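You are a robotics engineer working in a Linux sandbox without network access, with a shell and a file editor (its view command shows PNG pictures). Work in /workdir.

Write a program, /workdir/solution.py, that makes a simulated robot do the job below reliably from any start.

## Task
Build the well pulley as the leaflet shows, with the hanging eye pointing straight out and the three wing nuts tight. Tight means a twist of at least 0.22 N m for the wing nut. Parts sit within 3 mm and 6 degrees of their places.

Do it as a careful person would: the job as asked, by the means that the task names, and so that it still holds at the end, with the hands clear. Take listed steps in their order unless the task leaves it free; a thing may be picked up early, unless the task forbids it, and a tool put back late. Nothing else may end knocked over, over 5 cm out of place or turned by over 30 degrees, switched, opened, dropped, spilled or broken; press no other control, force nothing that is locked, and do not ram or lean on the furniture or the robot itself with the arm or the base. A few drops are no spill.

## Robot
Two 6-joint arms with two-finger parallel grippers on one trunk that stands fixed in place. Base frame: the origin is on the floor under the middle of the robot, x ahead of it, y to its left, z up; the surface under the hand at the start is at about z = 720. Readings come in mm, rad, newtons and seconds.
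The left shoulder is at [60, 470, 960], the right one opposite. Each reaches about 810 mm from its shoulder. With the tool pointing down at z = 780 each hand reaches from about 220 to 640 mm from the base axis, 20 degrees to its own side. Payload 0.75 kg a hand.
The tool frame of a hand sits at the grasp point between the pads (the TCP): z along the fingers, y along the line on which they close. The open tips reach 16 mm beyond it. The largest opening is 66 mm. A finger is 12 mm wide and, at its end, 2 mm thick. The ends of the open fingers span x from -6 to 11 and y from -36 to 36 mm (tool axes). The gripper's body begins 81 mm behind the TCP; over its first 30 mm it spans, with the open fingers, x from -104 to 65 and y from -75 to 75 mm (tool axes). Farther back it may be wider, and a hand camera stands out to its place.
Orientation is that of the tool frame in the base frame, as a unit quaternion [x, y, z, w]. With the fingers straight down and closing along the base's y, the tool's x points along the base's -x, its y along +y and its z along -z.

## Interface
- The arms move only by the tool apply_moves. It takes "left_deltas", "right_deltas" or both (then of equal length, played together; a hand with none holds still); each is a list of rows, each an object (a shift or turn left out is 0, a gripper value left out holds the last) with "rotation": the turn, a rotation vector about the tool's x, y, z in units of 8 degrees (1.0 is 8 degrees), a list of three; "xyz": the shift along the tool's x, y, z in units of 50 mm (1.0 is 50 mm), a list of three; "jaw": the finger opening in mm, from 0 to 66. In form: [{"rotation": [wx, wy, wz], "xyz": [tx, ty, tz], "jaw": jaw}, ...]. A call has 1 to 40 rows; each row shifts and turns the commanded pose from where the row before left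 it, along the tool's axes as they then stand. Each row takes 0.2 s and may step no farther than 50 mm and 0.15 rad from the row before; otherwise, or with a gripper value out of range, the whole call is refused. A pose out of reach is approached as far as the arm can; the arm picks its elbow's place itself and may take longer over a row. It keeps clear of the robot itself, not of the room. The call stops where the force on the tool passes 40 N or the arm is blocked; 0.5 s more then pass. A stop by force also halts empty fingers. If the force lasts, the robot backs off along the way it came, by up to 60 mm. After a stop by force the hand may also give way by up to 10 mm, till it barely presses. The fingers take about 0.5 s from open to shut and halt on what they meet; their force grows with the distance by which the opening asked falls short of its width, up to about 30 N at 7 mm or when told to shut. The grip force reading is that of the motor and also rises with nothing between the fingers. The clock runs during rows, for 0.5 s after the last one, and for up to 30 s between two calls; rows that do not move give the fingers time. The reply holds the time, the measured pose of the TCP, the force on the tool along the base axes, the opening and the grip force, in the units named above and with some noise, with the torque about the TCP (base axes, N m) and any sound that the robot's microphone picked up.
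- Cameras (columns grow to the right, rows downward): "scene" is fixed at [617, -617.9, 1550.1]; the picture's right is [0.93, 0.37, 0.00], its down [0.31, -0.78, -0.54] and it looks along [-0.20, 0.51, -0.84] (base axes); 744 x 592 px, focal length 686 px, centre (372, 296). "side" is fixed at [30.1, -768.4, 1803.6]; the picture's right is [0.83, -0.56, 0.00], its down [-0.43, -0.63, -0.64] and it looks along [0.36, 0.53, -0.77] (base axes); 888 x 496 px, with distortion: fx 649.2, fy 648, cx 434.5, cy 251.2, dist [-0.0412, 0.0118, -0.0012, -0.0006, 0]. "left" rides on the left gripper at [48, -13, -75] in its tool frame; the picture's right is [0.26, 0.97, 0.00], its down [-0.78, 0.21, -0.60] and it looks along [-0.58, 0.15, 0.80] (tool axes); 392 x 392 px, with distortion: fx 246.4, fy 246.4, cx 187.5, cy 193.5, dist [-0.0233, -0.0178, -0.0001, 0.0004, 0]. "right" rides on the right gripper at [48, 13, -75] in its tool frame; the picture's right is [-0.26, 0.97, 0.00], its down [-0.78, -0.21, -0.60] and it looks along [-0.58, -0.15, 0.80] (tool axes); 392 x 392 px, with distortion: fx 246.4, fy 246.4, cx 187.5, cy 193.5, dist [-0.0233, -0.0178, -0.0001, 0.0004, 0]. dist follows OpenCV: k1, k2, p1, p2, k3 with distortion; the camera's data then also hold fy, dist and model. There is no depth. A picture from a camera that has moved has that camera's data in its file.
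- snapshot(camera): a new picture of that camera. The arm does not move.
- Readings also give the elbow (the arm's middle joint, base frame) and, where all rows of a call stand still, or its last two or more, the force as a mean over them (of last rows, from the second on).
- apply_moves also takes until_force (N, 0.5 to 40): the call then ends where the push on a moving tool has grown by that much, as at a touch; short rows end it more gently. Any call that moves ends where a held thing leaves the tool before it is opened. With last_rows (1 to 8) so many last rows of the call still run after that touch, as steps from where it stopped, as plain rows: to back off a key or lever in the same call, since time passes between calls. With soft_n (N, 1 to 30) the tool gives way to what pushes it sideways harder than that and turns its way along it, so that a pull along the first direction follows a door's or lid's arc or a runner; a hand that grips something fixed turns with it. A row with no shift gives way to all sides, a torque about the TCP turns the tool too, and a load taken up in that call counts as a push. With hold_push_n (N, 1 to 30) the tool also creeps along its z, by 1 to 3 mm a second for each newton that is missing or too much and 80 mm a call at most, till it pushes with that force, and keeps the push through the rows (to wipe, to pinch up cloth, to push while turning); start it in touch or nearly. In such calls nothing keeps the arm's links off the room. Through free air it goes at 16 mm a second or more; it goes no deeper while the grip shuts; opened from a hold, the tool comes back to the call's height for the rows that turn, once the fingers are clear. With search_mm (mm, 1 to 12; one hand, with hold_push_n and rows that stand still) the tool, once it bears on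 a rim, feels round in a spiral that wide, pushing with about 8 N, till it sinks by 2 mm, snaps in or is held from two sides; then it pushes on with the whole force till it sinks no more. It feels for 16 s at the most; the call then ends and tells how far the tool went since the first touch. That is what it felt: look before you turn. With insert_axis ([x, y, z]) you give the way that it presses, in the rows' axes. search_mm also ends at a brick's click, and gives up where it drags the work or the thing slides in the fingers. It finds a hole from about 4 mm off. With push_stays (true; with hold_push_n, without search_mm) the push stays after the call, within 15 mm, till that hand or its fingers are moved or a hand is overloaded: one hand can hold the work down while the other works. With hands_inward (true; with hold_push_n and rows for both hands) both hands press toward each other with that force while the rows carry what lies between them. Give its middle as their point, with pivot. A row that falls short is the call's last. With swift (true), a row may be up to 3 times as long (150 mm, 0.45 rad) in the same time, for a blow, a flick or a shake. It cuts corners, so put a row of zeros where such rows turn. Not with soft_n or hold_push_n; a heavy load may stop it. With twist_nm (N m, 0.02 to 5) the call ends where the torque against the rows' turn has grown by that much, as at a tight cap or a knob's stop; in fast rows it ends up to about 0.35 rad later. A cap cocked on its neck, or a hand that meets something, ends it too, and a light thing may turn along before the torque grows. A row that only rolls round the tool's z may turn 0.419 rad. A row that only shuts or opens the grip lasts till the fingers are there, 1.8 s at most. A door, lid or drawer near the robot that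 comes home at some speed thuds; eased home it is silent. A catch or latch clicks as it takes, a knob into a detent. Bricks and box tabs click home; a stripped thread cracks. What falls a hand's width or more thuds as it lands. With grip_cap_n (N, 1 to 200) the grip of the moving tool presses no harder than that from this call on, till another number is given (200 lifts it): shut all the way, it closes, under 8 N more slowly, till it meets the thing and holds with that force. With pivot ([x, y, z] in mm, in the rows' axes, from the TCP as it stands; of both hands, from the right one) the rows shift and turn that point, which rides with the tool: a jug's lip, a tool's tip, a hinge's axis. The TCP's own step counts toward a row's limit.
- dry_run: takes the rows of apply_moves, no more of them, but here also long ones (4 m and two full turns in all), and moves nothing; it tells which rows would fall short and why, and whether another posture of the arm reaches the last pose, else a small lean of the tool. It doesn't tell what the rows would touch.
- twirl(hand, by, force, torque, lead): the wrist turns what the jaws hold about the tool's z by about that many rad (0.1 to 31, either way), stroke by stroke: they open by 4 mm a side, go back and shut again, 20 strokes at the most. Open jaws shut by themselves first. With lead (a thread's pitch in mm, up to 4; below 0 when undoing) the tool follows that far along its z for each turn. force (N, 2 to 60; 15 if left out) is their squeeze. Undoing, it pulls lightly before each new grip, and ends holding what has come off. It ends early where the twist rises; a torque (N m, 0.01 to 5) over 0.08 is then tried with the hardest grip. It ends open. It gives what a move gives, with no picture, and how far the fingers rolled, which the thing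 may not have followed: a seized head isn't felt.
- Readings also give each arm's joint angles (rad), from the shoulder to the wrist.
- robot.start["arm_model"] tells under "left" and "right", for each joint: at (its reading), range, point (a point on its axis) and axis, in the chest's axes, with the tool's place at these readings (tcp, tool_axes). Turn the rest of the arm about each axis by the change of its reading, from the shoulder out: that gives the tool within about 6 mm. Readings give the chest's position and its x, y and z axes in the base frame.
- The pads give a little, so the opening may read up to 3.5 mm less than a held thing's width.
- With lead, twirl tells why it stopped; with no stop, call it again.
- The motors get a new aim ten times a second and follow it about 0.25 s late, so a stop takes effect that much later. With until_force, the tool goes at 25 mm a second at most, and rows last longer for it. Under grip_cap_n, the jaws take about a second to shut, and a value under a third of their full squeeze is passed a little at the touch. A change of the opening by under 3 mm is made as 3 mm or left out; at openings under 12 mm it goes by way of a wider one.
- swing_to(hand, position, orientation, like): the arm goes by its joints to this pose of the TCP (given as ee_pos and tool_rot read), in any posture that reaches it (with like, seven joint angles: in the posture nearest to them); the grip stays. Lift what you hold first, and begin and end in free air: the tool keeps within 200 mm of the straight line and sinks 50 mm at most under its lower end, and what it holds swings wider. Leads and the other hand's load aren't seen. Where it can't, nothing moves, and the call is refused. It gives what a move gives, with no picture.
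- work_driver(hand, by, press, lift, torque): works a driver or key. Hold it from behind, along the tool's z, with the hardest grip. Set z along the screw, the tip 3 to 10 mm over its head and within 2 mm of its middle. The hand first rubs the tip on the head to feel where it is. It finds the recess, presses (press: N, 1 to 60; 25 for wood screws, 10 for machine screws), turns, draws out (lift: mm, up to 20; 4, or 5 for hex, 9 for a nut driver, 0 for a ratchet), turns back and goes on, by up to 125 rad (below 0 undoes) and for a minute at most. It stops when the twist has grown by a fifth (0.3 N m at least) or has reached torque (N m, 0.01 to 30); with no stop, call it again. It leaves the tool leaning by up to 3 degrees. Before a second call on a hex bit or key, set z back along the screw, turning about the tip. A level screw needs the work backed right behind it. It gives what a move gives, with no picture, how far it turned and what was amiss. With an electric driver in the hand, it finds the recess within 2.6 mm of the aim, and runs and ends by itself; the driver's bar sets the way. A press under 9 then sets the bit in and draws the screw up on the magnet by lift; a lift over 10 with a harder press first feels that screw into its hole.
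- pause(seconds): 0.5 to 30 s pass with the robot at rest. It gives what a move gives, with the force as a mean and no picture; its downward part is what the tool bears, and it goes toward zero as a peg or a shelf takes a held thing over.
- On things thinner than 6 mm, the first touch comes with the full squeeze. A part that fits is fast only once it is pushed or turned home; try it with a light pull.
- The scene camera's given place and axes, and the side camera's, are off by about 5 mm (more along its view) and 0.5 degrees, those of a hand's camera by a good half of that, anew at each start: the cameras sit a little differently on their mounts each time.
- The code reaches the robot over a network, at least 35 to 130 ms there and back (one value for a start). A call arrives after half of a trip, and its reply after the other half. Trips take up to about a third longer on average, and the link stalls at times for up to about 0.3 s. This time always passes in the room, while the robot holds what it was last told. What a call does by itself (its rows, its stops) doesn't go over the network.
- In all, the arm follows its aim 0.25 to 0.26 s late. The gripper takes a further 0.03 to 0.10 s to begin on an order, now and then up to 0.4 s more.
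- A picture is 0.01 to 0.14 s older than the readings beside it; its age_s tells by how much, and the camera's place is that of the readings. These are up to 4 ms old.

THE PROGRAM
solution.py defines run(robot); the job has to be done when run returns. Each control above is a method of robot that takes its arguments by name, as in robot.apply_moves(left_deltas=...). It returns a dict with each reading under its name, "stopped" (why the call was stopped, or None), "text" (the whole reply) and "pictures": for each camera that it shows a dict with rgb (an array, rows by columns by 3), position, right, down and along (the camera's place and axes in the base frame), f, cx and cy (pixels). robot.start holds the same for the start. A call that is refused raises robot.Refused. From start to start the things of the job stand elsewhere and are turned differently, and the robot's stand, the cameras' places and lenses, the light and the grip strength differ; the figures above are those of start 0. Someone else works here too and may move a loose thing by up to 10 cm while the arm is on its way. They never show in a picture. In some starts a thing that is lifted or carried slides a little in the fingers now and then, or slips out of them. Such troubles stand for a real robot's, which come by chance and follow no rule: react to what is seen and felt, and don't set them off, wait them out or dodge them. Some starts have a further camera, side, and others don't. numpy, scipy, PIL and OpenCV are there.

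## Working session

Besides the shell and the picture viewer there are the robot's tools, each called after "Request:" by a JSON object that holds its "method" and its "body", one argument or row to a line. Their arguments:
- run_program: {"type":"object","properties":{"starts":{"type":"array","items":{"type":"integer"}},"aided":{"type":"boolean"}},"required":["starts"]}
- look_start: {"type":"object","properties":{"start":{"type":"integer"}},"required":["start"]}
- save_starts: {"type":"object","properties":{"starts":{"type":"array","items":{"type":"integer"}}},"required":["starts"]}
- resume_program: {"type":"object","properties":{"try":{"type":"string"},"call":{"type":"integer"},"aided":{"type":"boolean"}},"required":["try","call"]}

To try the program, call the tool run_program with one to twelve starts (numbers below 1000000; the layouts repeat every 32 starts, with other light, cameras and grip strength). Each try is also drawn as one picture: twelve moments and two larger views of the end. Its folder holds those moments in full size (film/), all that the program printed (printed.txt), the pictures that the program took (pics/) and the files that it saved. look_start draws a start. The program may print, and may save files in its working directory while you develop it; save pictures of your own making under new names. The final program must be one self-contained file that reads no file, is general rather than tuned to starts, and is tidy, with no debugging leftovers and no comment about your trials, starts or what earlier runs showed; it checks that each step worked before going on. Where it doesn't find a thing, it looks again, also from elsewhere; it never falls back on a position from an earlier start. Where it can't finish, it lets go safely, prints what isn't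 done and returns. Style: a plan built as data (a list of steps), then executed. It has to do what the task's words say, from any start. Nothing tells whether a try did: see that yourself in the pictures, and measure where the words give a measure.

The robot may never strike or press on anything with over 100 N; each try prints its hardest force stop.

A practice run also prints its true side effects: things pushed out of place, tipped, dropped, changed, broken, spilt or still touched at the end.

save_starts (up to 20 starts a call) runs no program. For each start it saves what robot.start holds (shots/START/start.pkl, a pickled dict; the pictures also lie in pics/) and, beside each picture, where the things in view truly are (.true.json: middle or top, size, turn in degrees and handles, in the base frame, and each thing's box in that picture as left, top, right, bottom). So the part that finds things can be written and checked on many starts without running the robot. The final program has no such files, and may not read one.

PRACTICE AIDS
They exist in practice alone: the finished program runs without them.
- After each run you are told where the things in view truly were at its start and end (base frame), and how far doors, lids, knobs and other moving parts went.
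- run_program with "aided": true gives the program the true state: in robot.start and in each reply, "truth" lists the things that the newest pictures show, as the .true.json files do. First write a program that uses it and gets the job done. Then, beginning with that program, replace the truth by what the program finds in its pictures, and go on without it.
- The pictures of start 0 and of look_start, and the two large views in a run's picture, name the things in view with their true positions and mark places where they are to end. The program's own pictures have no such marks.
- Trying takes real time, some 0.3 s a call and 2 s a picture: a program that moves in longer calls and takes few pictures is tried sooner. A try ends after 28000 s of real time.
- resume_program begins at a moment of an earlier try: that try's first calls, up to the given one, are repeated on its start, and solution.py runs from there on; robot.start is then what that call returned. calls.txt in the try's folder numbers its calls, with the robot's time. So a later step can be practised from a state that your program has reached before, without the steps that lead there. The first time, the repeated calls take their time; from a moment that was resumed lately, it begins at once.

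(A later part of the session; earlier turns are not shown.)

```bash
cd /workdir; cat src/p8_handling* src/p9a*
```

```text
# ------------------------------------------------------------------------------------------------------ handling

SLIDE = vec(3, 0.3, 3, 0.03, 0.25, 0.05)     # how far a held thing may have slid in the fingers
SHOVE = vec(1, 1, 0, 0, 0, 0.014)            # a small push of a thing over the table


class Handler(Scout):
    """Takes things and sets them down."""

    def lower(self, hand, goal, point, step=2.0, slack=(0.25, 1.0, 0.8 * DEG)):
        """Lowers a point of the tool to its place at goal, till it is there or bears on something.

        Returns how far above its place the point has stayed.
        """
        def height():
            return (hand.tool.out(point) - goal.out(point))[2]

        forces, push = [], 0.0
        for _ in range(80):
            before = height()
            if before < 0.6:
                break
            wanted = min(step, before) + push
            self.follow(hand, [hand.correction(goal.shifted(Z * (before - wanted)), point, slack)], free=False)
            moved = before - height()
            if moved > 0.4 * min(step, before):
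                forces.append(hand.force[2])
                if not push:
                    hand.learn(hand.sent, moved)
                push = 0.5 * push if moved < step else 0.0
            elif push > 12 or (push > 1 and hand.force[2] > max(np.median(forces or [4]), 2) + 4):
                break
            else:
                push += 1.6
        return height()

    def reach_for(self, hand, thing, tool, opening, depth, sink=0.0):
        """Brings the open fingers from above to a pose that tool() gives anew after each picture of a thing.

        Depth is how far the thing stands up between the fingers; they may sink a little more to meet the ground.
        """
        def above(height):
            goal = tool()
            return goal.shifted(unit(Z - goal.R[:, 1] * goal.R[2, 1]) * height)

        def watch():
            watched = thing.holder or thing
            if self.refit([self.view(hand)], watched, np.outer((0, 2, 5), SHOVE)) < watched.least_support + 0.03:
                self.shunned.append(tool())
                raise Trouble(f"the {thing.kind} is not where it was seen")

        self.travel(hand, above(max(depth, 10) + 22), opening)
        watch()
        self.straight(hand, above(depth + 5), 8)
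        watch()
        self.settle(hand, above(depth + 4), PAD, (0.8, 2), 3)
        if self.lower(hand, above(0), PAD, 3.0) > 3:
            self.shunned.append(tool())
            raise Trouble(f"the fingers met something on their way to the {thing.kind}")
        self.settle(hand, above(0), PAD, (0.9, 1.2), 3, free=False)
        if sink:
            self.lower(hand, above(-sink), PAD, 1.5)
        if hand.force[2] > 3:
            self.relax(hand)
        self.look(hand)

    def jostle(self, point):
        """Allows for the board at a point to have slid under the fingers, with what lies on it."""
        def over(board, place):
            return board.shape.distance(board.pose.into(vec(*place[:2], TABLE + 4)[None]))[0] < 15

        for board in (self.parts_board, self.wheel_board):
            if over(board, point):
                self.tracker.doubt(board, 1.5 * SHOVE, [thing for thing in self.tracker.known() if thing.kind in LOOKS
                                                        and thing.holder is None and over(board, thing.pose.p)])

    def take(self, thing, plan, lift=45):
        hand, grip = plan.hand, plan.grip
        thing.pose = thing.origin = thing.pose @ plan.like

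        def tool():
            return (thing.pose @ grip.tool).shifted(Z * plan.rise)

        depth = thing.pose.out(thing.shape.corners)[:, 2].max() - tool().out(Z * 16)[2]
        self.reach_for(hand, thing, tool, grip.openings[1], depth, min(plan.rise, 1.2))
        self.set_jaw(hand, 0)
        self.jostle(thing.pose.p)
        if abs(hand.width + 1 - grip.width) > 3.5:
            self.shunned.append(tool())
            width = hand.width
            self.set_jaw(hand, grip.openings[1])
            raise Trouble(f"the fingers shut to {width} mm on the {thing.kind}")
        held = hand.tool.inv() @ thing.pose
        middle = held.out(grip.tool.out(PAD))
        held = held.turned(swing(held.R @ grip.tool.R[:, 1], Y), middle).shifted(-Y * middle[1])
        self.tracker.put(thing, held, (0.7, 0.4, 0.7, 0.015, 0.04, 0.015), hand)
        hand.gripped = hand.width
        hand.unsettle()
        self.rise(hand, lift)
        self.check_hold(hand, thing)

    def still_holds(self, hand):
        return hand.width > max(hand.gripped - 5, 2)

    def check_hold(self, hand, thing):
        """Looks at a held thing, which may have slid in the fingers or out of them."""
        if not self.still_holds(hand):
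            raise Trouble(f"the {thing.kind} has slipped out of the fingers")
        self.tracker.doubt(thing, (0.3, 0.05, 0.3, 0.003, 0.015, 0.003))
        if thing is not self.base:
            self.tracker.doubt(self.base, 0.4 * SHOVE)
        view = self.view(hand)
        if self.refit([view], thing, np.outer((0, 1, 2.5), SLIDE), 0.8) < thing.least_support + 0.03:
            raise Trouble(f"the {thing.kind} has turned in the fingers")
        return view

    def held_grip(self, hand, thing):
        return Grip(thing.pose.inv(), hand.gripped + 1)

    def let_go(self, hand, thing):
        self.tracker.put(thing, self.where(thing), (1.5, 1.5, 1, 0.02, 0.02, 0.03))
        self.set_jaw(hand, min(hand.gripped + 1 + SPARE, 66))
        self.jostle(thing.pose.p)
        hand.unsettle()

    def set_down(self, hand, thing, goals, lift=40):
        leave = plan_leaving(hand, self.room(), self.held_grip(hand, thing), goals)
        if leave is None:
            raise Trouble(f"the hand finds no place for the {thing.kind} as it holds it")

        def tool(height):
            return goals.poses[leave.index].shifted(Z * height) @ thing.pose.inv()

        self.travel(hand, tool(lift))
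        self.check_hold(hand, thing)
        self.straight(hand, tool(8), 6)
        self.settle(hand, tool(7), thing.pose.out(thing.shape.centre), (2, 2), 2)
        self.lower(hand, tool(-2), thing.pose.out(thing.shape.centre))
        self.relax(hand)
        self.let_go(hand, thing)
        self.rise(hand, 45)

    def plan(self, thing, goals, limit=12.0):
        return plan_transfer(self.hands.values(), self.room(thing), thing.kind, thing.pose, goals, limit)

    def spots_for(self, thing):
        """Some free places on the mat and the boards."""
        grounds = [(ground.shape, ground.pose) for ground in (self.mat, self.parts_board, self.wheel_board)]
        spots = free_spots(self.room(thing), grounds, max(thing.shape.radius, 24))
        if thing is not self.base and len(spots):
            spots = spots[self.base.shape.distance(self.base.pose.into(spots)) > 55]
        return spots[::1 + len(spots) // 45]

    def put_away(self, hand, thing):
        """Sets a held thing down on a free place, or else where it came from."""
        tilts = {0: 0, 90: 1.5, 117: 2} if thing.kind == "nut" else {0: 0, 90: 0} if thing.shape.radius < 30 else {0: 0}
        back = Goals(thing.origin @ likes(thing.kind), np.zeros(len(likes(thing.kind).p)), 6)
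        for goals in (goals_at(self.spots_for(thing), thing.kind, tilts), back):
            if plan_leaving(hand, self.room(), self.held_grip(hand, thing), goals):
                return self.set_down(hand, thing, goals)
        place = thing.origin.out(thing.shape.centre) - self.where(thing).out(thing.shape.centre)
        goal = hand.tool.shifted(place)
        self.travel(hand, goal.shifted(Z * 45))
        self.lower(hand, goal, PAD, 3.0)
        self.let_go(hand, thing)

    def recover(self):
        """Brings both hands into free air, empty."""
        for hand in self.hands.values():
            thing = self.held(hand)
            if thing and not self.still_holds(hand):
                self.lose(thing)
            if not self.held(hand) and hand.grip_force > 5:
                self.set_jaw(hand, min(hand.width + SPARE, 66))
            if hand.tool.p[2] < TABLE + 100 and self.held(hand) is not self.base:
                self.rise(hand, max(TABLE + 110 - hand.tool.p[2], 30))
            if self.held(hand):
                self.put_away(hand, thing)

    def give_up_holds(self):
        """Lowers what the hands still hold on to whatever is under it, and lets it go."""
        for hand in self.hands.values():
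            thing = self.held(hand)
            if thing:
                with suppress(Trouble):
                    self.lower(hand, hand.tool.shifted(Z * (TABLE - hand.tool.p[2])), PAD, 4.0)
                self.let_go(hand, thing)
                self.rise(hand, 45)


# ------------------------------------------------------------------------------------------------------ building

@dataclass(frozen=True)
class Seat:
    """Where a part belongs, in the studded strap's axes: along it, and over its foot."""
    kind: str
    along: float
    height: float

    def pose(self, height=None, yaw=0.0):
        return flat((self.along, 0, self.height if height is None else height), yaw)

    @property
    def reached(self):
        """The height to which the part slips by itself; a nut stops where its thread bears."""
        return STUD_TOP - 4 if self.kind == "nut" else self.height


LOW_WASHER, BUSH, WHEEL, HIGH_WASHER = Seat("washer", 0, 4), Seat("bush", 0, 8), Seat("wheel", 0, 8), Seat("washer", 0, 35)
SLEEVE, EYE, TOP_STRAP = Seat("sleeve", -PITCH, 4), Seat("eye", PITCH, 4), Seat("drilled strap", 0, 39)
NUTS = [Seat("nut", along, 43) for along in (PITCH, 0, -PITCH)]
SLANTS = {"nut": (12, 24, 30), "bush": (8,), "sleeve": (8,)}     # degrees from which a part that can lie rights itself
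SEATED = vec(0.4, 0.4, 0.4, 0.01, 0.01, 0.03)     # the doubt about a part on a stud
ASTRAY = vec(2, 2, 2, 0.1, 0.1, 0.1)              # and about one that may have missed it
HOPS = [level(2.4 * i) * radius for i, radius in enumerate((0, 0, 0.7, 0.7, 0.7, 1.3, 1.3, 1.3, 1.3, 2, 2, 2, 2))]


def stands(thing):
    return (thing.pose.axis[2] if thing.kind == "nut" else abs(thing.pose.axis[2])) > 0.8


class Stacker(Handler):
    """Puts the parts on the studs."""

    def __init__(self, robot):
        super().__init__(robot)
        self.seated = {}

    def stud(self, seat, height=STUD_TOP):
        return self.base.pose.out(seat.pose(height).p)

    def nearer_hand(self, point):
        return min(self.hands.values(), key=lambda hand: norm(point - hand.shoulder))

    # The studded strap

    def building_costs(self, poses):
        """How awkward it is to build with the studded strap at each of some poses; infinite where it has no room."""
        studs = np.array([seat.pose(STUD_TOP).p for seat in NUTS]) @ poses.R.transpose(0, 2, 1) + poses.p[:, None]
        left, right = (least_tilts(hand, studs) / DEG for hand in self.hands.values())
        pulley = np.vstack([self.base.shape.cloud[::5]] + [seat.pose().out(SHAPES[seat.kind].cloud[::5]) for seat in (WHEEL, EYE)])
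        points = pulley @ poses.R.transpose(0, 2, 1) + poses.p[:, None]
        free = np.all([(points[..., 2] - self.room(self.base).height(points + level(a) * 8)).min(1) > -1.5
                       for a in np.arange(4) * np.pi / 2], 0)
        turned = np.abs(np.arctan2(poses.R[:, 0, 0], -poses.R[:, 1, 0])) / DEG
        return np.where(free, np.minimum(left, right).max(1) + 0.3 * right.max(1) + 0.2 * left[:, 1] + 0.1 * turned, np.inf)

    def lay_out(self):
        """Sees that the studded strap lies flat on the mat, where both hands reach its studs."""
        places = [flat((x, y, 5), turn * DEG) for x in range(-48, 49, 8) for y in range(-58, 11, 17) for turn in range(-18, 19, 6)]
        places = stack([place for place in places if np.all(np.abs(place.out(np.outer((-PITCH, PITCH), X))[:, :2]) < (125, 60))])
        for _ in range(3):
            self.locate(self.base)
            poses = self.mat.pose @ places
            costs = self.building_costs(poses)
            if self.on_mat(self.base.pose) and self.building_costs(self.base.pose[None])[0] <= costs.min() + 8:
                return
            goals = Goals(poses, (costs - costs.min()) / 4, 1.5)
            plan = self.plan(self.base, goals)
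            if plan is None:
                raise Trouble("no grip takes the studded strap to the mat")
            self.take(self.base, plan, 12)
            self.set_down(plan.hand, self.base, goals, 12)
        raise Trouble("the studded strap does not stay where it is laid")

    # Bringing a part to its stud

    def seat_goals(self, seat):
        spins = {"eye": SPINS[:1], "drilled strap": SPINS[::12]}.get(seat.kind, SPINS)
        fall = {"washer": 8, "bush": 32, "sleeve": 34, "nut": 0}.get(seat.kind, 3)
        poses = self.base.pose @ seat.pose(seat.reached) @ spins
        return Goals(poses, np.zeros(len(spins.p)), fall)

    def rearrange(self, thing, seat, lying):
        """Moves a part to a free place from which it is easier to fit, upright if one grip can do that well.

        False if no grip moves it.
        """
        hands, spots = self.hands.values(), self.spots_for(thing)
        reach = np.min([least_tilts(hand, spots) ** 2 + least_tilts(hand, self.stud(seat)) ** 2 for hand in hands], 0)
        # A part that is let go at a slant rights itself.
        slants = {0: 0} | {sign * tilt: tilt / 20 for tilt in SLANTS.get(thing.kind, ()) for sign in (1, -1)}
        upright = goals_at(spots, thing.kind, slants)
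        upright.costs += np.repeat(2 * reach, len(slants) * len(SPINS.p))
        goals, plan = upright, self.plan(thing, upright, 16.0)
        if lying and (plan is None or plan.cost > 5):
            turned = goals_at(spots, thing.kind, {117 if thing.kind == "nut" else 90: 2.0})
            turned.costs += onward_costs(hands, self.room(thing), thing.kind, turned.poses, upright)
            better = self.plan(thing, turned, plan.cost if plan else 22.0)
            goals, plan = (turned, better) if better else (goals, plan)
        if plan:
            self.take(thing, plan)
            self.set_down(plan.hand, thing, goals)
        return plan is not None

    def choose(self, seat):
        """The loose part to fit next. One that is missing or close to the pulley may be in the way, and comes first."""
        def rank(thing):
            in_the_way = thing.pose is None or self.base.shape.distance(self.base.pose.into(thing.pose.p[None]))[0] < 45
            return thing.tries + (-2.5 if in_the_way else thing.pose.tilt / 4)

        thing = min((thing for thing in self.all(seat.kind) if thing.holder is None), key=rank)
        thing.tries += 1
        return thing

    def fetch(self, thing, seat):
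        """Takes a loose part so that it can go on to its stud; returns the hand."""
        for moves in range(4):
            lying = thing.kind in SLANTS and not stands(thing)
            plan = self.plan(thing, self.seat_goals(seat), 2.5 + moves if lying else 7 + 5 * moves)
            if plan or moves == 3 or not self.rearrange(thing, seat, lying):
                break
            self.locate(thing)
        plan = plan or self.plan(thing, self.seat_goals(seat), 16.0)
        if plan is None:
            raise Trouble(f"no grip takes the {thing.kind} to its stud")
        self.take(thing, plan)
        return plan.hand

    def put_on(self, hand, thing, seat):
        """Lowers a held part over its stud, and lets it go at its seat or as near to it as the hand can come."""
        leave = plan_leaving(hand, self.room(), self.held_grip(hand, thing), self.seat_goals(seat))
        if leave is None:
            raise Trouble(f"the hand cannot bring the {thing.kind} to its stud as it holds it")

        def tool(height):
            goal = self.seat_goals(seat).poses[leave.index]
            return Pose(self.stud(seat, height), goal.R) @ thing.pose.inv()

        def foot():
            return self.base.pose.into(self.where(thing).p)[2]

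        def watch():
            view = self.check_hold(hand, thing)
            if self.support(self.base) < 0.33 and self.refit([view], self.base, np.outer((2, 5), SHOVE)) < 0.4:
                raise Trouble("the studded strap is not where it was seen")

        def enter(gate, hops):
            for aside in hops:
                watch()
                self.settle(hand, tool(gate + 2.5).shifted(aside), thing.pose.p, (0.55, 1.2), 7)
                self.lower(hand, tool(gate - 6).shifted(aside), thing.pose.p, 2.5, slack)
                watch()
                if foot() < gate - 2.4:
                    return True
                self.rise(hand, 6)
            return False

        slack = (0.25, 1.0, (0.3 if seat is TOP_STRAP else 0.8) * DEG)
        self.travel(hand, tool(STUD_TOP + 22))
        watch()
        self.straight(hand, tool(STUD_TOP + 8), 6)
        if not enter(STUD_TOP, HOPS):
            raise Trouble(f"the {thing.kind} does not go on to its stud")
        if seat is WHEEL:
            self.lower(hand, tool(HIGH_WASHER.height + 5), thing.pose.p, 3.5, slack)
            enter(HIGH_WASHER.height, HOPS[1:5])
        if seat.kind != "nut":
            self.lower(hand, tool(seat.height + leave.rise), thing.pose.p, 3.5, slack)
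        height = foot()
        self.let_go(hand, thing)
        self.expect_on(thing, seat)
        self.rise(hand, STUD_TOP + 28 - height)

    def expect_on(self, thing, seat):
        self.tracker.put(thing, seat.pose(seat.reached, (self.base.pose.inv() @ self.where(thing)).yaw), SEATED, self.base)
        self.seated[seat] = thing

    # Checking and correcting what is on the studs

    def look_again(self):
        """Makes sure where the studded strap is, with what is on it."""
        if self.base.pose is not None:
            views = self.look_at([self.base.pose.p + Z * 25] * 2, 210, self.base)
            if self.refit(views, self.base, np.outer((2, 6, 12), SHOVE), 0.7) > 0.5:
                return
        if self.mat.pose is not None:
            self.locate(self.base)

    def measure(self, seat, hand=None):
        """Finds how high on its stud a part is and how it is turned, in a picture from a hand or in two new ones.

        False if the pictures do not show it there.
        """
        def evidence(height, yaw):
            edges = [edges_in(view, thing.shape, self.base.pose @ seat.pose(height, yaw), others) for view, others in scenes]
            found = sum(view.edge_support(each.pixels, each.normals) @ each.weights for view, each in zip(views, edges))
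            return found / (40 + sum(each.weights.sum() for each in edges))

        thing = self.seated[seat]
        self.tracker.doubt(self.base, 1.5 * SHOVE)
        point = self.where(thing).out(thing.shape.centre)
        views = [self.look(hand, self.others(thing))] if hand else self.look_at([point] * 2, 130 + thing.shape.radius, thing)
        scenes = [(view, self.tracker.hiders(view, thing)) for view in views]
        height = expected = float(np.clip(thing.pose.p[2], seat.height, seat.reached))
        covered = TOP_STRAP in self.seated and seat.height < TOP_STRAP.height
        heights = [seat.height] if covered else [expected, *np.arange(seat.height, STUD_TOP + 1.5)]
        yaw, turns = thing.pose.yaw, {"eye": range(-90, 91, 2), "wheel": range(-45, 45, 4), "nut": range(-90, 90, 5)}.get(seat.kind)
        for _ in range(2 if turns else 1):
            yaw += DEG * max(turns or [0], key=lambda turn: evidence(height, yaw + turn * DEG) * (1 + 0.2 / (1 + (turn / 12) ** 2)))
            height = max(heights, key=lambda each: evidence(each, yaw) * (1.25 if each == expected else 1))
        self.tracker.put(thing, seat.pose(height, yaw), SEATED, self.base)
        self.tracker.update(views, [thing])
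        return thing.support > 0.36

    def press_home(self, seat):
        """Presses a part down its stud with the fingertips."""
        thing, hand = self.seated[seat], self.nearer_hand(self.stud(seat))
        length = thing.shape.corners[:, 2].max()
        top = max(thing.pose.p[2] + length, STUD_TOP) + 12
        tool = upright_tool(hand, self.stud(seat, top), self.base.pose.yaw, vec(3, 0, 16), 0)
        self.travel(hand, tool, 22 if seat is WHEEL else 11)
        self.look(hand)
        for aside in HOPS[1:5]:
            goal = Pose(self.stud(seat, seat.height + length - 1) + aside - tool.R @ vec(3, 0, 16), tool.R)
            if self.lower(hand, goal, Z * 16, 3.0) < 2.5:
                break
        self.rise(hand, top + 15 - seat.height - length)

    def foot_on_stud(self, thing, seat):
        """The height of the foot of a part that has been found on its stud; None if it is elsewhere."""
        half = thing.shape.corners[:, 2].max() / 2
        x, y, z = self.base.pose.into(thing.pose.out(Z * half))
        return z - half if stands(thing) and np.hypot(x - seat.along, y) < 3 and z - half < STUD_TOP - 2 else None

    def bring(self, thing, seat):
        """Takes a part to its stud and lets it go there; returns the hand."""
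        hand = self.fetch(thing, seat)
        try:
            self.put_on(hand, thing, seat)
        except Trouble:
            # A part that has slipped right over its stud is first looked for there.
            if not self.still_holds(hand) and norm((self.where(thing).p - self.stud(seat))[:2]) < 5:
                self.tracker.put(thing, self.base.pose @ seat.pose(seat.reached), ASTRAY)
            raise
        return hand

    def fit(self, seat):
        """Puts a part on its stud, and sees that it has gone down to its seat."""
        hand, highest = None, seat.reached + 2.2
        if seat not in self.seated:
            thing = self.choose(seat)
            self.locate(thing)
            foot = self.foot_on_stud(thing, seat)
            if foot is None:
                hand = self.bring(thing, seat)
            else:
                self.expect_on(thing, seat)
                if foot < highest:
                    return
        thing = self.seated[seat]
        if hand and self.measure(seat, hand) and thing.pose.p[2] < highest:
            return
        for _ in range(3):
            if not self.measure(seat):
                break
            if thing.pose.p[2] < highest:
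                return
            self.press_home(seat)
        del self.seated[seat]
        self.tracker.put(thing, self.where(thing), ASTRAY)
        raise Trouble(f"the {thing.kind} is not seen on its seat")

    def aim_eye(self):
        """Turns the eye straight out, by closing the fingers on its ring where that should be."""
        eye = self.seated[EYE]
        for pinches in range(12):
            if not self.measure(EYE):
                raise Trouble("the eye is not seen on its seat")
            if abs(eye.pose.yaw) < min(1.5 + 1.2 * pinches, 4) * DEG:
                return
            yaw = eye.pose.yaw - np.clip(eye.pose.yaw, -9 * DEG, 9 * DEG)
            hand = self.nearer_hand(self.stud(EYE))

            def tool():
                ring = self.base.pose @ EYE.pose(yaw=yaw)
                return upright_tool(hand, ring.out(vec(EYE_REACH, 0, 17.5)), ring.yaw, PAD, 0)

            self.reach_for(hand, eye, tool, 66, 30)
            self.set_jaw(hand, 41)
            self.set_jaw(hand, 60)
            self.rise(hand, 50)
            eye.pose = EYE.pose(eye.pose.p[2], yaw)
        raise Trouble("the eye does not stay straight")
```

```bash
cd /workdir; cat src/p9b* src/p9c*; cat dev/harness.py; cat dev/rv.py; cat dev/sub.py dev/mk.sh; cat dev/exp/full.py 2>/dev/null || cat exp/full.py
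```

```text
# ----------------------------------------------------------------------------------------------------- screwing

THREAD = 1.25 / (2 * np.pi)     # mm for each rad
STROKE_END, LAG = 1.95, 0.78    # the wrist's roll at the end of a stroke, and how far the wings then trail the fingers
SPANNER, CLEAR = 23, 54         # openings at which the fingers drive the wings, and pass round them
TIGHT, ENOUGH = 0.44, 0.35      # N m as read, which is the 0.22 asked for, the wrist's friction and a margin


class Builder(Stacker):
    """Runs the wing nuts down and tightens them."""

    def __init__(self, robot):
        super().__init__(robot)
        self.twists = {}

    def roll(self, hand, to, jaw, pace=0.4, **options):
        """Sets the fingers and rolls the wrist alone. False if the roll is stopped."""
        rows, aim = [{"jaw": float(jaw)}], hand.aim
        for angle in np.linspace(aim[5], to, int(abs(to - aim[5]) / pace) + 2)[1:]:
            rows += hand.rows_for([np.r_[aim[:5], angle]])
        hand.way[5] = np.sign(to - aim[5])
        try:
            self.send(hand, rows[:40], **options)
        except Trouble:
            return False
        return True

    def watch_nut(self, hand, seat, moved=1.0):
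        nut = self.seated[seat]
        self.tracker.doubt(nut, (0.05, 0.05, 0.1, 0.001, 0.001, 0.15))
        if self.refit([self.view(hand)], self.base, np.outer((0.5 * moved, 2 * moved), SHOVE)) < 0.33:
            raise Trouble("the pulley is not where it was seen")

    def run_down(self, hand, seat):
        """Drives a nut round with the fingers beside its wings, half a turn a stroke, till it meets the strap."""
        nut, point = self.seated[seat], Z * 12

        def tool(yaw, roll):
            return upright_tool(hand, self.stud(seat, 58), yaw, point, roll)

        self.reach_for(hand, nut, lambda: tool(self.where(nut).yaw, -1.2), CLEAR, 18)
        for _ in range(22):
            near = nut.pose.p[2] < seat.height + 1.7
            wings = hand.q[5] - wrap(self.where(nut).yaw - hand.tool.yaw, np.pi)
            free = self.roll(hand, STROKE_END, SPANNER, 0.12 if near else 0.4, twist_nm=0.1)
            turned = max(hand.q[5] - LAG - wings, 0)
            nut.pose = nut.pose.turned(rot(-Z * turned)).shifted(-Z * THREAD * turned)
            self.roll(hand, STROKE_END - np.pi - LAG if free else hand.q[5] - LAG, CLEAR)
            self.watch_nut(hand, seat, 1 if free else 6)
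            if not free and nut.pose.p[2] < seat.height + 2:
                return self.rise(hand, 25)
            self.settle(hand, tool(hand.tool.yaw if free else self.where(nut).yaw, hand.q[5] if free else -1.2), point, (1.2, 1.5), 3)
        raise Trouble("the nut does not run down")

    def wrench(self, hand, seat):
        """Grips a nut by its hub, presses the pulley on the mat, and turns against the wings. Returns the twist."""
        nut = self.seated[seat]

        def tool():
            halfway = upright_tool(hand, self.stud(seat, seat.height + 9.3), self.where(nut).yaw - 0.65, PAD, 0)
            return halfway.turned(rot(Z * 0.35), self.stud(seat))

        def strain(goal):
            """Adds a step toward a pose to what the arm strives for already."""
            self.send(hand, hand.rows_for([hand.aim + hand.solve(goal) - hand.solve(hand.tool)]) + [{}] * 2)

        self.reach_for(hand, nut, tool, 27, 16)
        self.set_jaw(hand, 0)
        if not 12 < hand.width < 22:
            raise Trouble(f"the fingers shut to {hand.width} mm on the nut's hub")
        start, twists = hand.tool, [0.0, 0.0]
        for _ in range(7):
            strain(hand.tool.shifted(-Z * 3))
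            if hand.force[2] > 17 or hand.tool.p[2] < start.p[2] - 2.5:
                break
        # Where the twist rises no more, the pulley is turning on the mat.
        while len(twists) < 34 and np.mean(twists[-2:]) < TIGHT and not 0.3 < np.mean(twists[-2:]) < np.mean(twists[-7:-4] or [0]):
            strain(hand.tool.turned(rot(-Z * (0.06 if twists[-1] < 0.3 else 0.04)), self.stud(seat)))
            twists.append(-hand.torque @ hand.tool.axis)
        nut.pose = nut.pose.turned(rot(Z * min(rotvec(hand.tool.R @ start.R.T)[2] + 0.35, 0)))
        self.relax(hand, 0)
        self.set_jaw(hand, 30)
        self.rise(hand, 40)
        self.watch_nut(hand, seat, 6)
        return np.convolve(twists, (0.5, 0.5)).max()

    def tighten(self, seat):
        hand, nut = self.nearer_hand(self.stud(seat)), self.seated[seat]
        self.run_down(hand, seat)
        self.twists[seat] = self.wrench(hand, seat)
        if self.twists[seat] < ENOUGH:
            raise Trouble(f"the nut took only {self.twists[seat]:.2f} N m")
        if not any(self.measure(seat, each) and nut.pose.p[2] < seat.height + 2.2 for each in (hand, None)):
            raise Trouble("the nut is not seen down on the strap")

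    def check_pulley(self):
        """Looks at the whole pulley and measures each part against its seat."""
        self.look_at([self.stud(seat, 25) for seat in NUTS], 170)
        for seat, thing in self.seated.items():
            turned = max(thing.pose.tilt, abs(thing.pose.yaw) * (seat is EYE))
            if norm(thing.pose.p - seat.pose().p) > 3 or turned > 6 * DEG:
                raise Trouble(f"the {seat.kind} is {norm(thing.pose.p - seat.pose().p):.1f} mm and {turned / DEG:.0f} degrees off")

    def withdraw(self):
        for hand in self.hands.values():
            self.park(hand)


# ------------------------------------------------------------------------------------------------------ the plan

@dataclass(frozen=True)
class Step:
    """One step of the job: its aim, and the builder's methods that reach and check it, with their arguments."""
    aim: str
    methods: tuple
    arguments: tuple = ()

    def do(self, builder):
        for method in self.methods:
            getattr(builder, method)(*self.arguments)


PLAN = [
    Step("find the kit", ("survey",)),
    Step("lay the studded strap on the mat", ("lay_out",)),
    Step("put a washer on the middle stud", ("fit",), (LOW_WASHER,)),
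    Step("put the bush on the middle stud", ("fit",), (BUSH,)),
    Step("put the wheel on the bush", ("fit",), (WHEEL,)),
    Step("put the second washer on the middle stud", ("fit",), (HIGH_WASHER,)),
    Step("put the sleeve on one end stud", ("fit",), (SLEEVE,)),
    Step("put the eye on the other end stud", ("fit",), (EYE,)),
    Step("put the drilled strap on the studs", ("fit",), (TOP_STRAP,)),
    Step("point the eye straight out", ("aim_eye",)),
    Step("tighten a wing nut over the eye", ("fit", "tighten"), (NUTS[0],)),
    Step("tighten a wing nut over the wheel", ("fit", "tighten"), (NUTS[1],)),
    Step("tighten a wing nut over the sleeve", ("fit", "tighten"), (NUTS[2],)),
    Step("check the pulley", ("check_pulley",)),
]
TRIES = 7


def succeeds(*actions):
    """Runs some actions; says what went wrong, if anything did."""
    try:
        for action in actions:
            action()
    except Exception as trouble:
        print(f"  {trouble}")
        return False
    return True


def carry_out(step, builder):
    for attempt in range(TRIES):
        if succeeds(*[builder.look_again] * (attempt > 0), lambda: step.do(builder)):
            return True
        if not any(succeeds(builder.recover) for _ in range(3)):
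            succeeds(builder.give_up_holds)
    return False


def run(robot):
    builder = Builder(robot)
    left = list(PLAN)
    while left and carry_out(left[0], builder):
        print(f"Done: {left.pop(0).aim}.")
    any(succeeds(builder.withdraw) for _ in range(3))
    if left:
        print("Not done: " + "; ".join(step.aim for step in left) + ".")
# development harness: imported by the throw-away solution.py
import pickle,os,time,sys,io
import core
from core import *
np.set_printoptions(precision=1,suppress=True,linewidth=200)
KIND={'rubber work mat':('mat',2),'small parts board':('parts board',12),'wheel board':('wheel board',9),'studded strap':('studded strap',28),'drilled strap':('drilled strap',2),'nylon washer':('washer',2),'brass bush':('bush',13),'spacer sleeve':('sleeve',18),'pulley wheel':('wheel',13),'hanging eye':('eye',0),'wing nut':('nut',10),'leaflet':('leaflet',0)}
class Spy:
    """counts calls and logs replies"""
    def __init__(s,robot,n=0):
        s.r=robot;s.start=robot.start;s.Refused=robot.Refused;s.n=n;s.log=[]
    def __getattr__(s,k):
        f=getattr(s.r,k)
        def g(**kw):
            r=f(**kw);s.n+=1
            s.log.append((s.n,k,kw,{a:b for a,b in r.items() if a not in('pictures','text')}))
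            if any(w in r['text'] for w in('heard','sound','microphone')) and LOG: log('   SOUND',s.n,r['text'][-120:].replace('\n',' '))
            if 'truth' in r: s.truth=r['truth']
            return r
        return g
class P(pickle.Pickler):
    def persistent_id(s,o):
        for k,v in SHAPES.items():
            if o is v: return k
        if isinstance(o,Spy): return '@robot'
class U(pickle.Unpickler):
    robot=None
    def persistent_load(s,k): return s.robot if k=='@robot' else SHAPES[k]
def save(rig,name,*extra):
    with open(f'cp_{name}.pkl','wb') as f: P(f).dump((rig.robot.n,rig,extra))
    print('checkpoint',name,'call',rig.robot.n)
def load(path,robot=None):
    u=U(open(path,'rb'));u.robot=Spy(robot) if robot else None
    n,rig,extra=u.load()
    if robot: rig.robot.n=n
    return (rig,*extra)
def truth_things(robot):
    seen={}
    return [t for t in robot.start['truth'] if t['name'] in KIND]
def from_truth(robot,cls=None):
    robot=Spy(robot);T=truth_things(robot)
    rig=(cls or Rig)(robot,[KIND[t['name']][0] for t in T])
    for th,t in zip(rig.tracker.things,T):
        if t['tilt']>1: continue
        p=vec(*t['centre']);p[2]=t['foot_top_z'][0] if t['tilt']==0 else p[2]-KIND[t['name']][1]
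        if th.kind=='leaflet': p=p-rot(Z*t['yaw']*DEG)@Y*96.5
        rig.tracker.put(th,flat(p,t['yaw']*DEG),(1,1,.1,.001,.001,.01) if t['tilt']==0 else (1,1,1,.02,.02,.02))
    return rig
def kind(rig,k): return [t for t in rig.tracker.things if t.kind==k]
def overlay(v,pairs,z=2,roi=None,mask=False):
    im=cv2.resize(v.rgb,None,fx=z,fy=z,interpolation=cv2.INTER_CUBIC)
    if mask: im[cv2.resize(v.free,im.shape[1::-1],interpolation=0)==0,2]=120
    for i,(sh,p) in enumerate(pairs):
        e=edges_in(v,sh,p,[x for j,x in enumerate(pairs) if j!=i])
        for x,y in np.rint((e.pixels+.5)*z-.5).astype(int): im[y:y+1,x:x+2]=(0,255,0)
    if roi is not None:
        c,h=roi;u=np.clip(np.rint(v.pixels(np.array(c,float))*z).astype(int),h,np.array(im.shape[1::-1])-h);im=im[u[1]-h:u[1]+h,u[0]-h:u[0]+h]
    return im
def tile(ims,n,f='/workdir/tmp/a.png'):
    h=max(i.shape[0] for i in ims);w=max(i.shape[1] for i in ims)
    W=np.zeros((h*((len(ims)+n-1)//n),w*n,3),np.uint8)
    for i,im in enumerate(ims): W[i//n*h:i//n*h+im.shape[0],i%n*w:i%n*w+im.shape[1]]=im
    cv2.imwrite(f,W[...,::-1])
SHOTS=[]
def shot(rig,hand,things=None,fit=True):
    v=rig.look(hand,things) if fit else rig.view(hand)
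    pairs=[(t.kind,rig.where(t)) for t in rig.tracker.known()]
    v._ridges=None;del v.colour
    SHOTS.append((v,pairs,hand.tool))
    return v
def dump(rig):
    pickle.dump((SHOTS,rig.robot.log),open('shots.pkl','wb'))
def tr(rig,name): return [(t['centre'],t['yaw'],t['tilt']) for t in rig.robot.truth if name in t['name']]
def joint_move(rig,hand,goal,**kw):
    q=hand.solve(goal);assert hand.reaches(q),q
    n=np.abs((q-hand.q)*vec(550,550,400,200,200,150)).max()/28
    rig.follow(hand,[hand.q+(q-hand.q)*s for s in eased(n)],**kw)

import copy,builtins,traceback
LOG=None
def log(*a):
    LOG.write(' '.join(str(x) for x in a).replace('np.float64','')+'\n');LOG.flush()
def near_truth(rig,thing):
    T=[t for t in getattr(rig.robot,'truth',None) or [] if KIND.get(t['name'],[0])[0]==thing.kind]
    if not T or thing.pose is None: return ''
    c=rig.where(thing).out(thing.shape.centre);t=min(T,key=lambda t:norm(vec(*t['centre'])-c))
    return 'TRUE%s y%.0f t%s'%(np.array(t['centre']).astype(int),t['yaw'],t['tilt'])
def desc(rig,t):
    if t.pose is None: return t.kind+' None'
    p=rig.where(t);return '%s %s y%.0f t%.0f s%.2f %s'%(t.kind,p.out(t.shape.centre).round().astype(int),p.yaw/DEG,p.tilt/DEG,t.support,near_truth(rig,t))
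def rel(rig,t,seat):
    p=rig.base.pose.inv()@rig.where(t);return '%s y%.0f t%.1f s%.2f'%(p.p-X*seat.along,p.yaw/DEG,p.tilt/DEG,t.support)
class Dev(Builder):
    def L(s,*a): log('[%d|%d]'%(s.robot.n,len(SHOTS)),*a)
    def view(s,hand):
        v=Builder.view(s,hand);w=copy.copy(v);w._ridges=w.colour=w.rgb=w.free=None
        SHOTS.append([w,[(t.kind,s.where(t)) for t in s.tracker.known()],hand.tool,s.robot.n]);s.last_view=v;return v
    def reshot(s,hand):
        SHOTS[-1][0].pose=s.last_view.pose;SHOTS[-1][1:3]=[(t.kind,s.where(t)) for t in s.tracker.known()],hand.tool
    def look(s,hand,things=None):
        v=Builder.look(s,hand,things);s.reshot(hand);return v
    def refit(s,views,thing,*a):
        r=Builder.refit(s,views,thing,*a)
        if views and views[-1] is s.last_view: s.tracker.aim(s.last_view);s.reshot(s.hands[s.last_view.name])
        if r<.45 and thing.holder is None: s.L('  refit',thing.kind,'s%.2f'%r)
        return r
    def check_hold(s,hand,thing):
        p=thing.pose
        try: return Builder.check_hold(s,hand,thing)
        finally:
            if thing.holder is hand:
                c=thing.shape.centre;d=norm(p.out(c)-thing.pose.out(c));a=between(p.axis,thing.pose.axis)/DEG
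                if d>1.5 or a>4 or thing.support<.55: s.L('  hold moved %.1f mm %.0f deg s%.2f w%.1f'%(d,a,thing.support,hand.width))
    def survey(s):
        Builder.survey(s)
        for t in s.tracker.things[4:]: s.L('  ',desc(s,t))
    def inspect(s,thing):
        r=Builder.inspect(s,thing);s.L(' inspect',desc(s,thing));return r
    def look_over(s,*a):
        s.L(' look_over');return Builder.look_over(s,*a)
    def raster(s,n):
        s.L(' raster',n);return Builder.raster(s,n)
    def plan(s,thing,goals,limit=12.):
        t0=time.process_time();p=Builder.plan(s,thing,goals,limit)
        s.L(' plan',len(goals.costs),'%.1fs'%(time.process_time()-t0),p and '%s cost %.2f w%d tilt %.0f rise %.1f'%(p.hand.name,p.cost,p.grip.width,between((thing.pose@p.like@p.grip.tool).axis,-Z)/DEG,p.rise));return p
    def take(s,thing,plan,*a):
        Builder.take(s,thing,plan,*a);s.L(' took w%.1f'%plan.hand.width,desc(s,thing))
    def let_go(s,hand,thing):
        s.L(' let go',desc(s,thing),'F%.0f handtilt %.0f'%(hand.force[2],between(hand.tool.axis,-Z)/DEG));Builder.let_go(s,hand,thing)
    def put_on(s,hand,thing,seat):
        s.putting=thing,seat
        try: Builder.put_on(s,hand,thing,seat)
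        finally: s.putting=None
    putting=None
    def lower(s,hand,*a):
        r=Builder.lower(s,hand,*a)
        if s.putting: s.L('  lowered left %.1f F%.0f'%(r,hand.force[2]),rel(s,*s.putting))
        elif r>1.5: s.L('  lowered left %.1f F%.0f'%(r,hand.force[2]))
        return r
    def measure(s,seat,hand=None):
        r=Builder.measure(s,seat,hand);t=s.seated[seat];s.L(' measure',bool(hand),rel(s,t,seat),near_truth(s,t));s.reshot(hand or s.right);return r
    def press_home(s,seat): s.L(' PRESS');Builder.press_home(s,seat)
    def roll(s,hand,to,jaw,*a,**k):
        r=Builder.roll(s,hand,to,jaw,*a,**k)
        if jaw==SPANNER or not r: s.rolled='q5 %.2f T%.2f w%.1f %s'%(hand.q[5],-hand.torque@hand.tool.axis,hand.width,s.reply['stopped'] or '')
        if not r: s.L('  roll',jaw,s.rolled)
        return r
    rolled=''
    def watch_nut(s,hand,seat,*a):
        try: Builder.watch_nut(s,hand,seat,*a)
        finally: t=s.seated[seat];s.L('  nut',rel(s,t,seat),near_truth(s,t),s.rolled[:22],'base y%.0f'%(s.base.pose.yaw/DEG));s.rolled=''
    def wrench(s,hand,seat):
        n=len(s.robot.log)
        try: return Builder.wrench(s,hand,seat)
        finally:
            h=hand.name;R=[r for _,k,_,r in s.robot.log[n:] if k=='apply_moves' and r[h+'_finger_force']>5]
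            s.L('  wrench tilt %.0f'%(between(hand.tool.axis,-Z)/DEG),' '.join('%.0f/%.2f/%.0f/%.0f'%(r[h+'_joint angles'][-1]/DEG,-vec(*r[h+'_wrist_torque'])@hand.read(r).axis,r[h+'_ft_force'][2],r[h+'_grip_width']) for r in R))
    def rearrange(s,thing,seat,lying):
        s.L(' rearrange',lying);return Builder.rearrange(s,thing,seat,lying)
    def recover(s):
        s.L(' recover');Builder.recover(s)
def dev_run(robot,plan=None,cls=None,rig=None):
    """the program's own run, with a logging builder"""
    global LOG
    LOG=open('log.txt','w');spy=rig.robot if rig else Spy(robot);made=[];troubles=[]
    def make(r):
        made.append(rig or (cls or Dev)(r));return made[0]
    def say(t):
        made[0].L(('TROUBLE'+t if t[0]==' ' else t),'t%.0f cpu%.0f'%(made[0].reply.get('time',0),time.process_time()))
        if sys.exc_info()[0] not in (None,Trouble): log(traceback.format_exc());troubles.append(traceback.format_exc()[-300:])
        if t[0]==' ': troubles.append('%d:%s'%(spy.n,t.strip()[:70]))
        if t[:3]=='Not': troubles.append(t[:60])
    core.Builder,core.print=make,say
    if plan: core.PLAN=plan
    try: core.run(spy)
    except Exception:
        log(traceback.format_exc());troubles.append(traceback.format_exc()[-500:])
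    finally:
        dump(made[0]);print('calls',spy.n,'cpu %.0f'%time.process_time(),troubles[:12],{s.along:round(float(t),2) for s,t in made[0].twists.items()})
def truth_now(rig,*names):
    return [(t['name'].split()[-1],t['centre'],t['yaw'],t['tilt']) for t in rig.robot.truth if any(n in t['name'] for n in names)]
import sys;sys.path[:0]=['/workdir/tmp','/workdir/dev']
from harness import *
import glob
def rundir(n,s): return '/workdir/runs/%03d_start%d'%(n,s)
def shots(d):
    S,log=pickle.load(open(d+'/shots.pkl','rb'));F=sorted((f for f in glob.glob(d+'/pics/*.png') if '/000_' not in f),key=lambda f:int(f.split('/')[-1].split('_')[0]))
    for s,f in zip(S[len(S)-len(F):] if len(F)<len(S) else S,F[-len(S):]): s.append(f)
    return S,log
def picture(d,S):
    v=S[0];v.rgb=cv2.imread(S[4])[...,::-1].copy();v.free=np.ones(v.rgb.shape[:2],np.uint8);return v
def crop(d,S,z=2,half=None,kind=None,pairs=True,pt=vec(2,0,20)):
    v=picture(d,S);c=S[2].out(pt)
    if kind: c=min((p.out(SHAPES[k].centre) for k,p in S[1] if k==kind),key=lambda p:norm(v.pixels(p)-190)+1000*(v.pose.into(p)[2]<0))
    return overlay(v,[(SHAPES[k],p) for k,p in S[1]] if pairs else [],z,(c,half) if half else None)
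def show(items,z=2,n=4,half=None,**k):
    "items: (run, start, [shot numbers as in the log]) ..."
    ims=[]
    for r,s,idx in items:
        d=rundir(r,s);S=shots(d)[0]
        ims+=[crop(d,S[i-1],z,half,**k) for i in idx]
    tile(ims,n)
def calls(r,s,a,b,h='right'):
    for n,k,kw,x in shots(rundir(r,s))[1]:
        if a<=n<=b and k=='apply_moves':
            m=[key for key in kw if 'deltas' in key][0];h=m.split('_')[0]
            print(n,h[0],len(kw[m]),x[h+'_ee_pos'],'F',x[h+'_ft_force'],'w',x[h+'_grip_width'],np.round(x[h+'_joint angles'],2)[[0,1,3,4,5,6]].tolist(),(x['stopped'] or '')[:50])
def aims(r,s,a,b,h='right'):
    "commanded joints against measured ones, call by call"
    st=pickle.load(open(glob.glob(f'/workdir/shots/{s%32}/start.pkl')[0],'rb'));arm=Arm(st,h);cmd=None
    for n,k,kw,x in shots(rundir(r,s))[1]:
        if cmd is None: cmd=arm.read(st)
        if k!='apply_moves' or h+'_deltas' not in kw: continue
        path=[]
        for row in kw[h+'_deltas']:
            cmd=cmd@Pose(vec(*row.get('xyz',(0,0,0)))*50,rot(vec(*row.get('rotation',(0,0,0)))*8*DEG));path.append(arm.inverse(cmd))
        q=arm.inverse(arm.read(x))
        if a<=n<=b:
            i=int(x['stopped'].split('row ')[1].split()[0])-1 if x['stopped'] and 'row ' in x['stopped'] else -1
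            print(n,len(path),'q',(q/DEG).round(1),'aim-q',((path[i]-q)/DEG).round(1),'F',x[h+'_ft_force'],'w',x[h+'_grip_width'],(x['stopped'] or '')[11:70])
        if x['stopped']: cmd=arm.read(x)
import json
class Fake:
    Refused=RuntimeError
    def __init__(s,start): s.start=start
def start_of(d):
    if os.path.exists(d+'/start.pkl'): return pickle.load(open(d+'/start.pkl','rb'))
    return pickle.load(open('/workdir/shots/%d/start.pkl'%(int(d.split('start')[-1])%32),'rb'))
def refeed(rig,s):
    "a view rebuilt from a logged shot"
    w=s[0];pic=dict(rgb=cv2.imread(s[4])[...,::-1].copy(),position=w.pose.p,right=w.pose.R[:,0],down=w.pose.R[:,1],along=w.pose.R[:,2],f=w.f[0],fy=w.f[1],cx=w.middle[0]+.5,cy=w.middle[1]+.5,dist=w.dist)
    for n,h in rig.hands.items(): rig._note_joints(h,w.joints[n])
    v=View(w.name,pic,w.joints,w.jaws);rig.tracker.mask_fingers(v);return v
def truths(L,upto=1e9):
    T={}
    for n,k,kw,x in L:
        if n<=upto:
            for t in x.get('truth',[]): T[t['name']]=t
    return T
def rig_at(r,st,shot,cls=None):
    "a builder whose things lie as at a logged shot"
    d=rundir(r,st);S,L=shots(d);rig=(cls or Builder)(Fake(start_of(d)));used=[]
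    for k,p in S[shot-1][1]:
        t=next(t for t in rig.tracker.things if t.kind==k and t not in used);used.append(t);t.pose=p
    return rig
import glob
def sub(f,a,b,n=1):
    f=glob.glob(f'/workdir/src/{f}*')[0] if '/' not in f else f
    s=open(f).read();assert s.count(a)>=1,(f,a);assert n==0 or s.count(a)==1,('many',f,a);open(f,'w').write(s.replace(a,b))
def cut(f,a,b,new):
    "replace from the start of a up to the start of b"
    f=glob.glob(f'/workdir/src/{f}*')[0] if '/' not in f else f
    s=open(f).read();i=s.index(a);j=s.index(b,i+1) if b else len(s);open(f,'w').write(s[:i]+new+s[j:])
#!/bin/bash
# mk.sh experiment.py : builds a throw-away solution.py that imports the core from a build folder
cd /workdir
B=tmp/b$(date +%s); mkdir -p $B
cat src/p*.py > $B/core.py; cp dev/harness.py $B/
cp $B/core.py tmp/core.py
( echo "import sys; sys.path.insert(0,'/workdir/$B')"; echo "from harness import *"; cat $1 ) > solution.py
python3 -c "import ast;ast.parse(open('solution.py').read())" && python3 solution.py
def run(robot): dev_run(robot)
```

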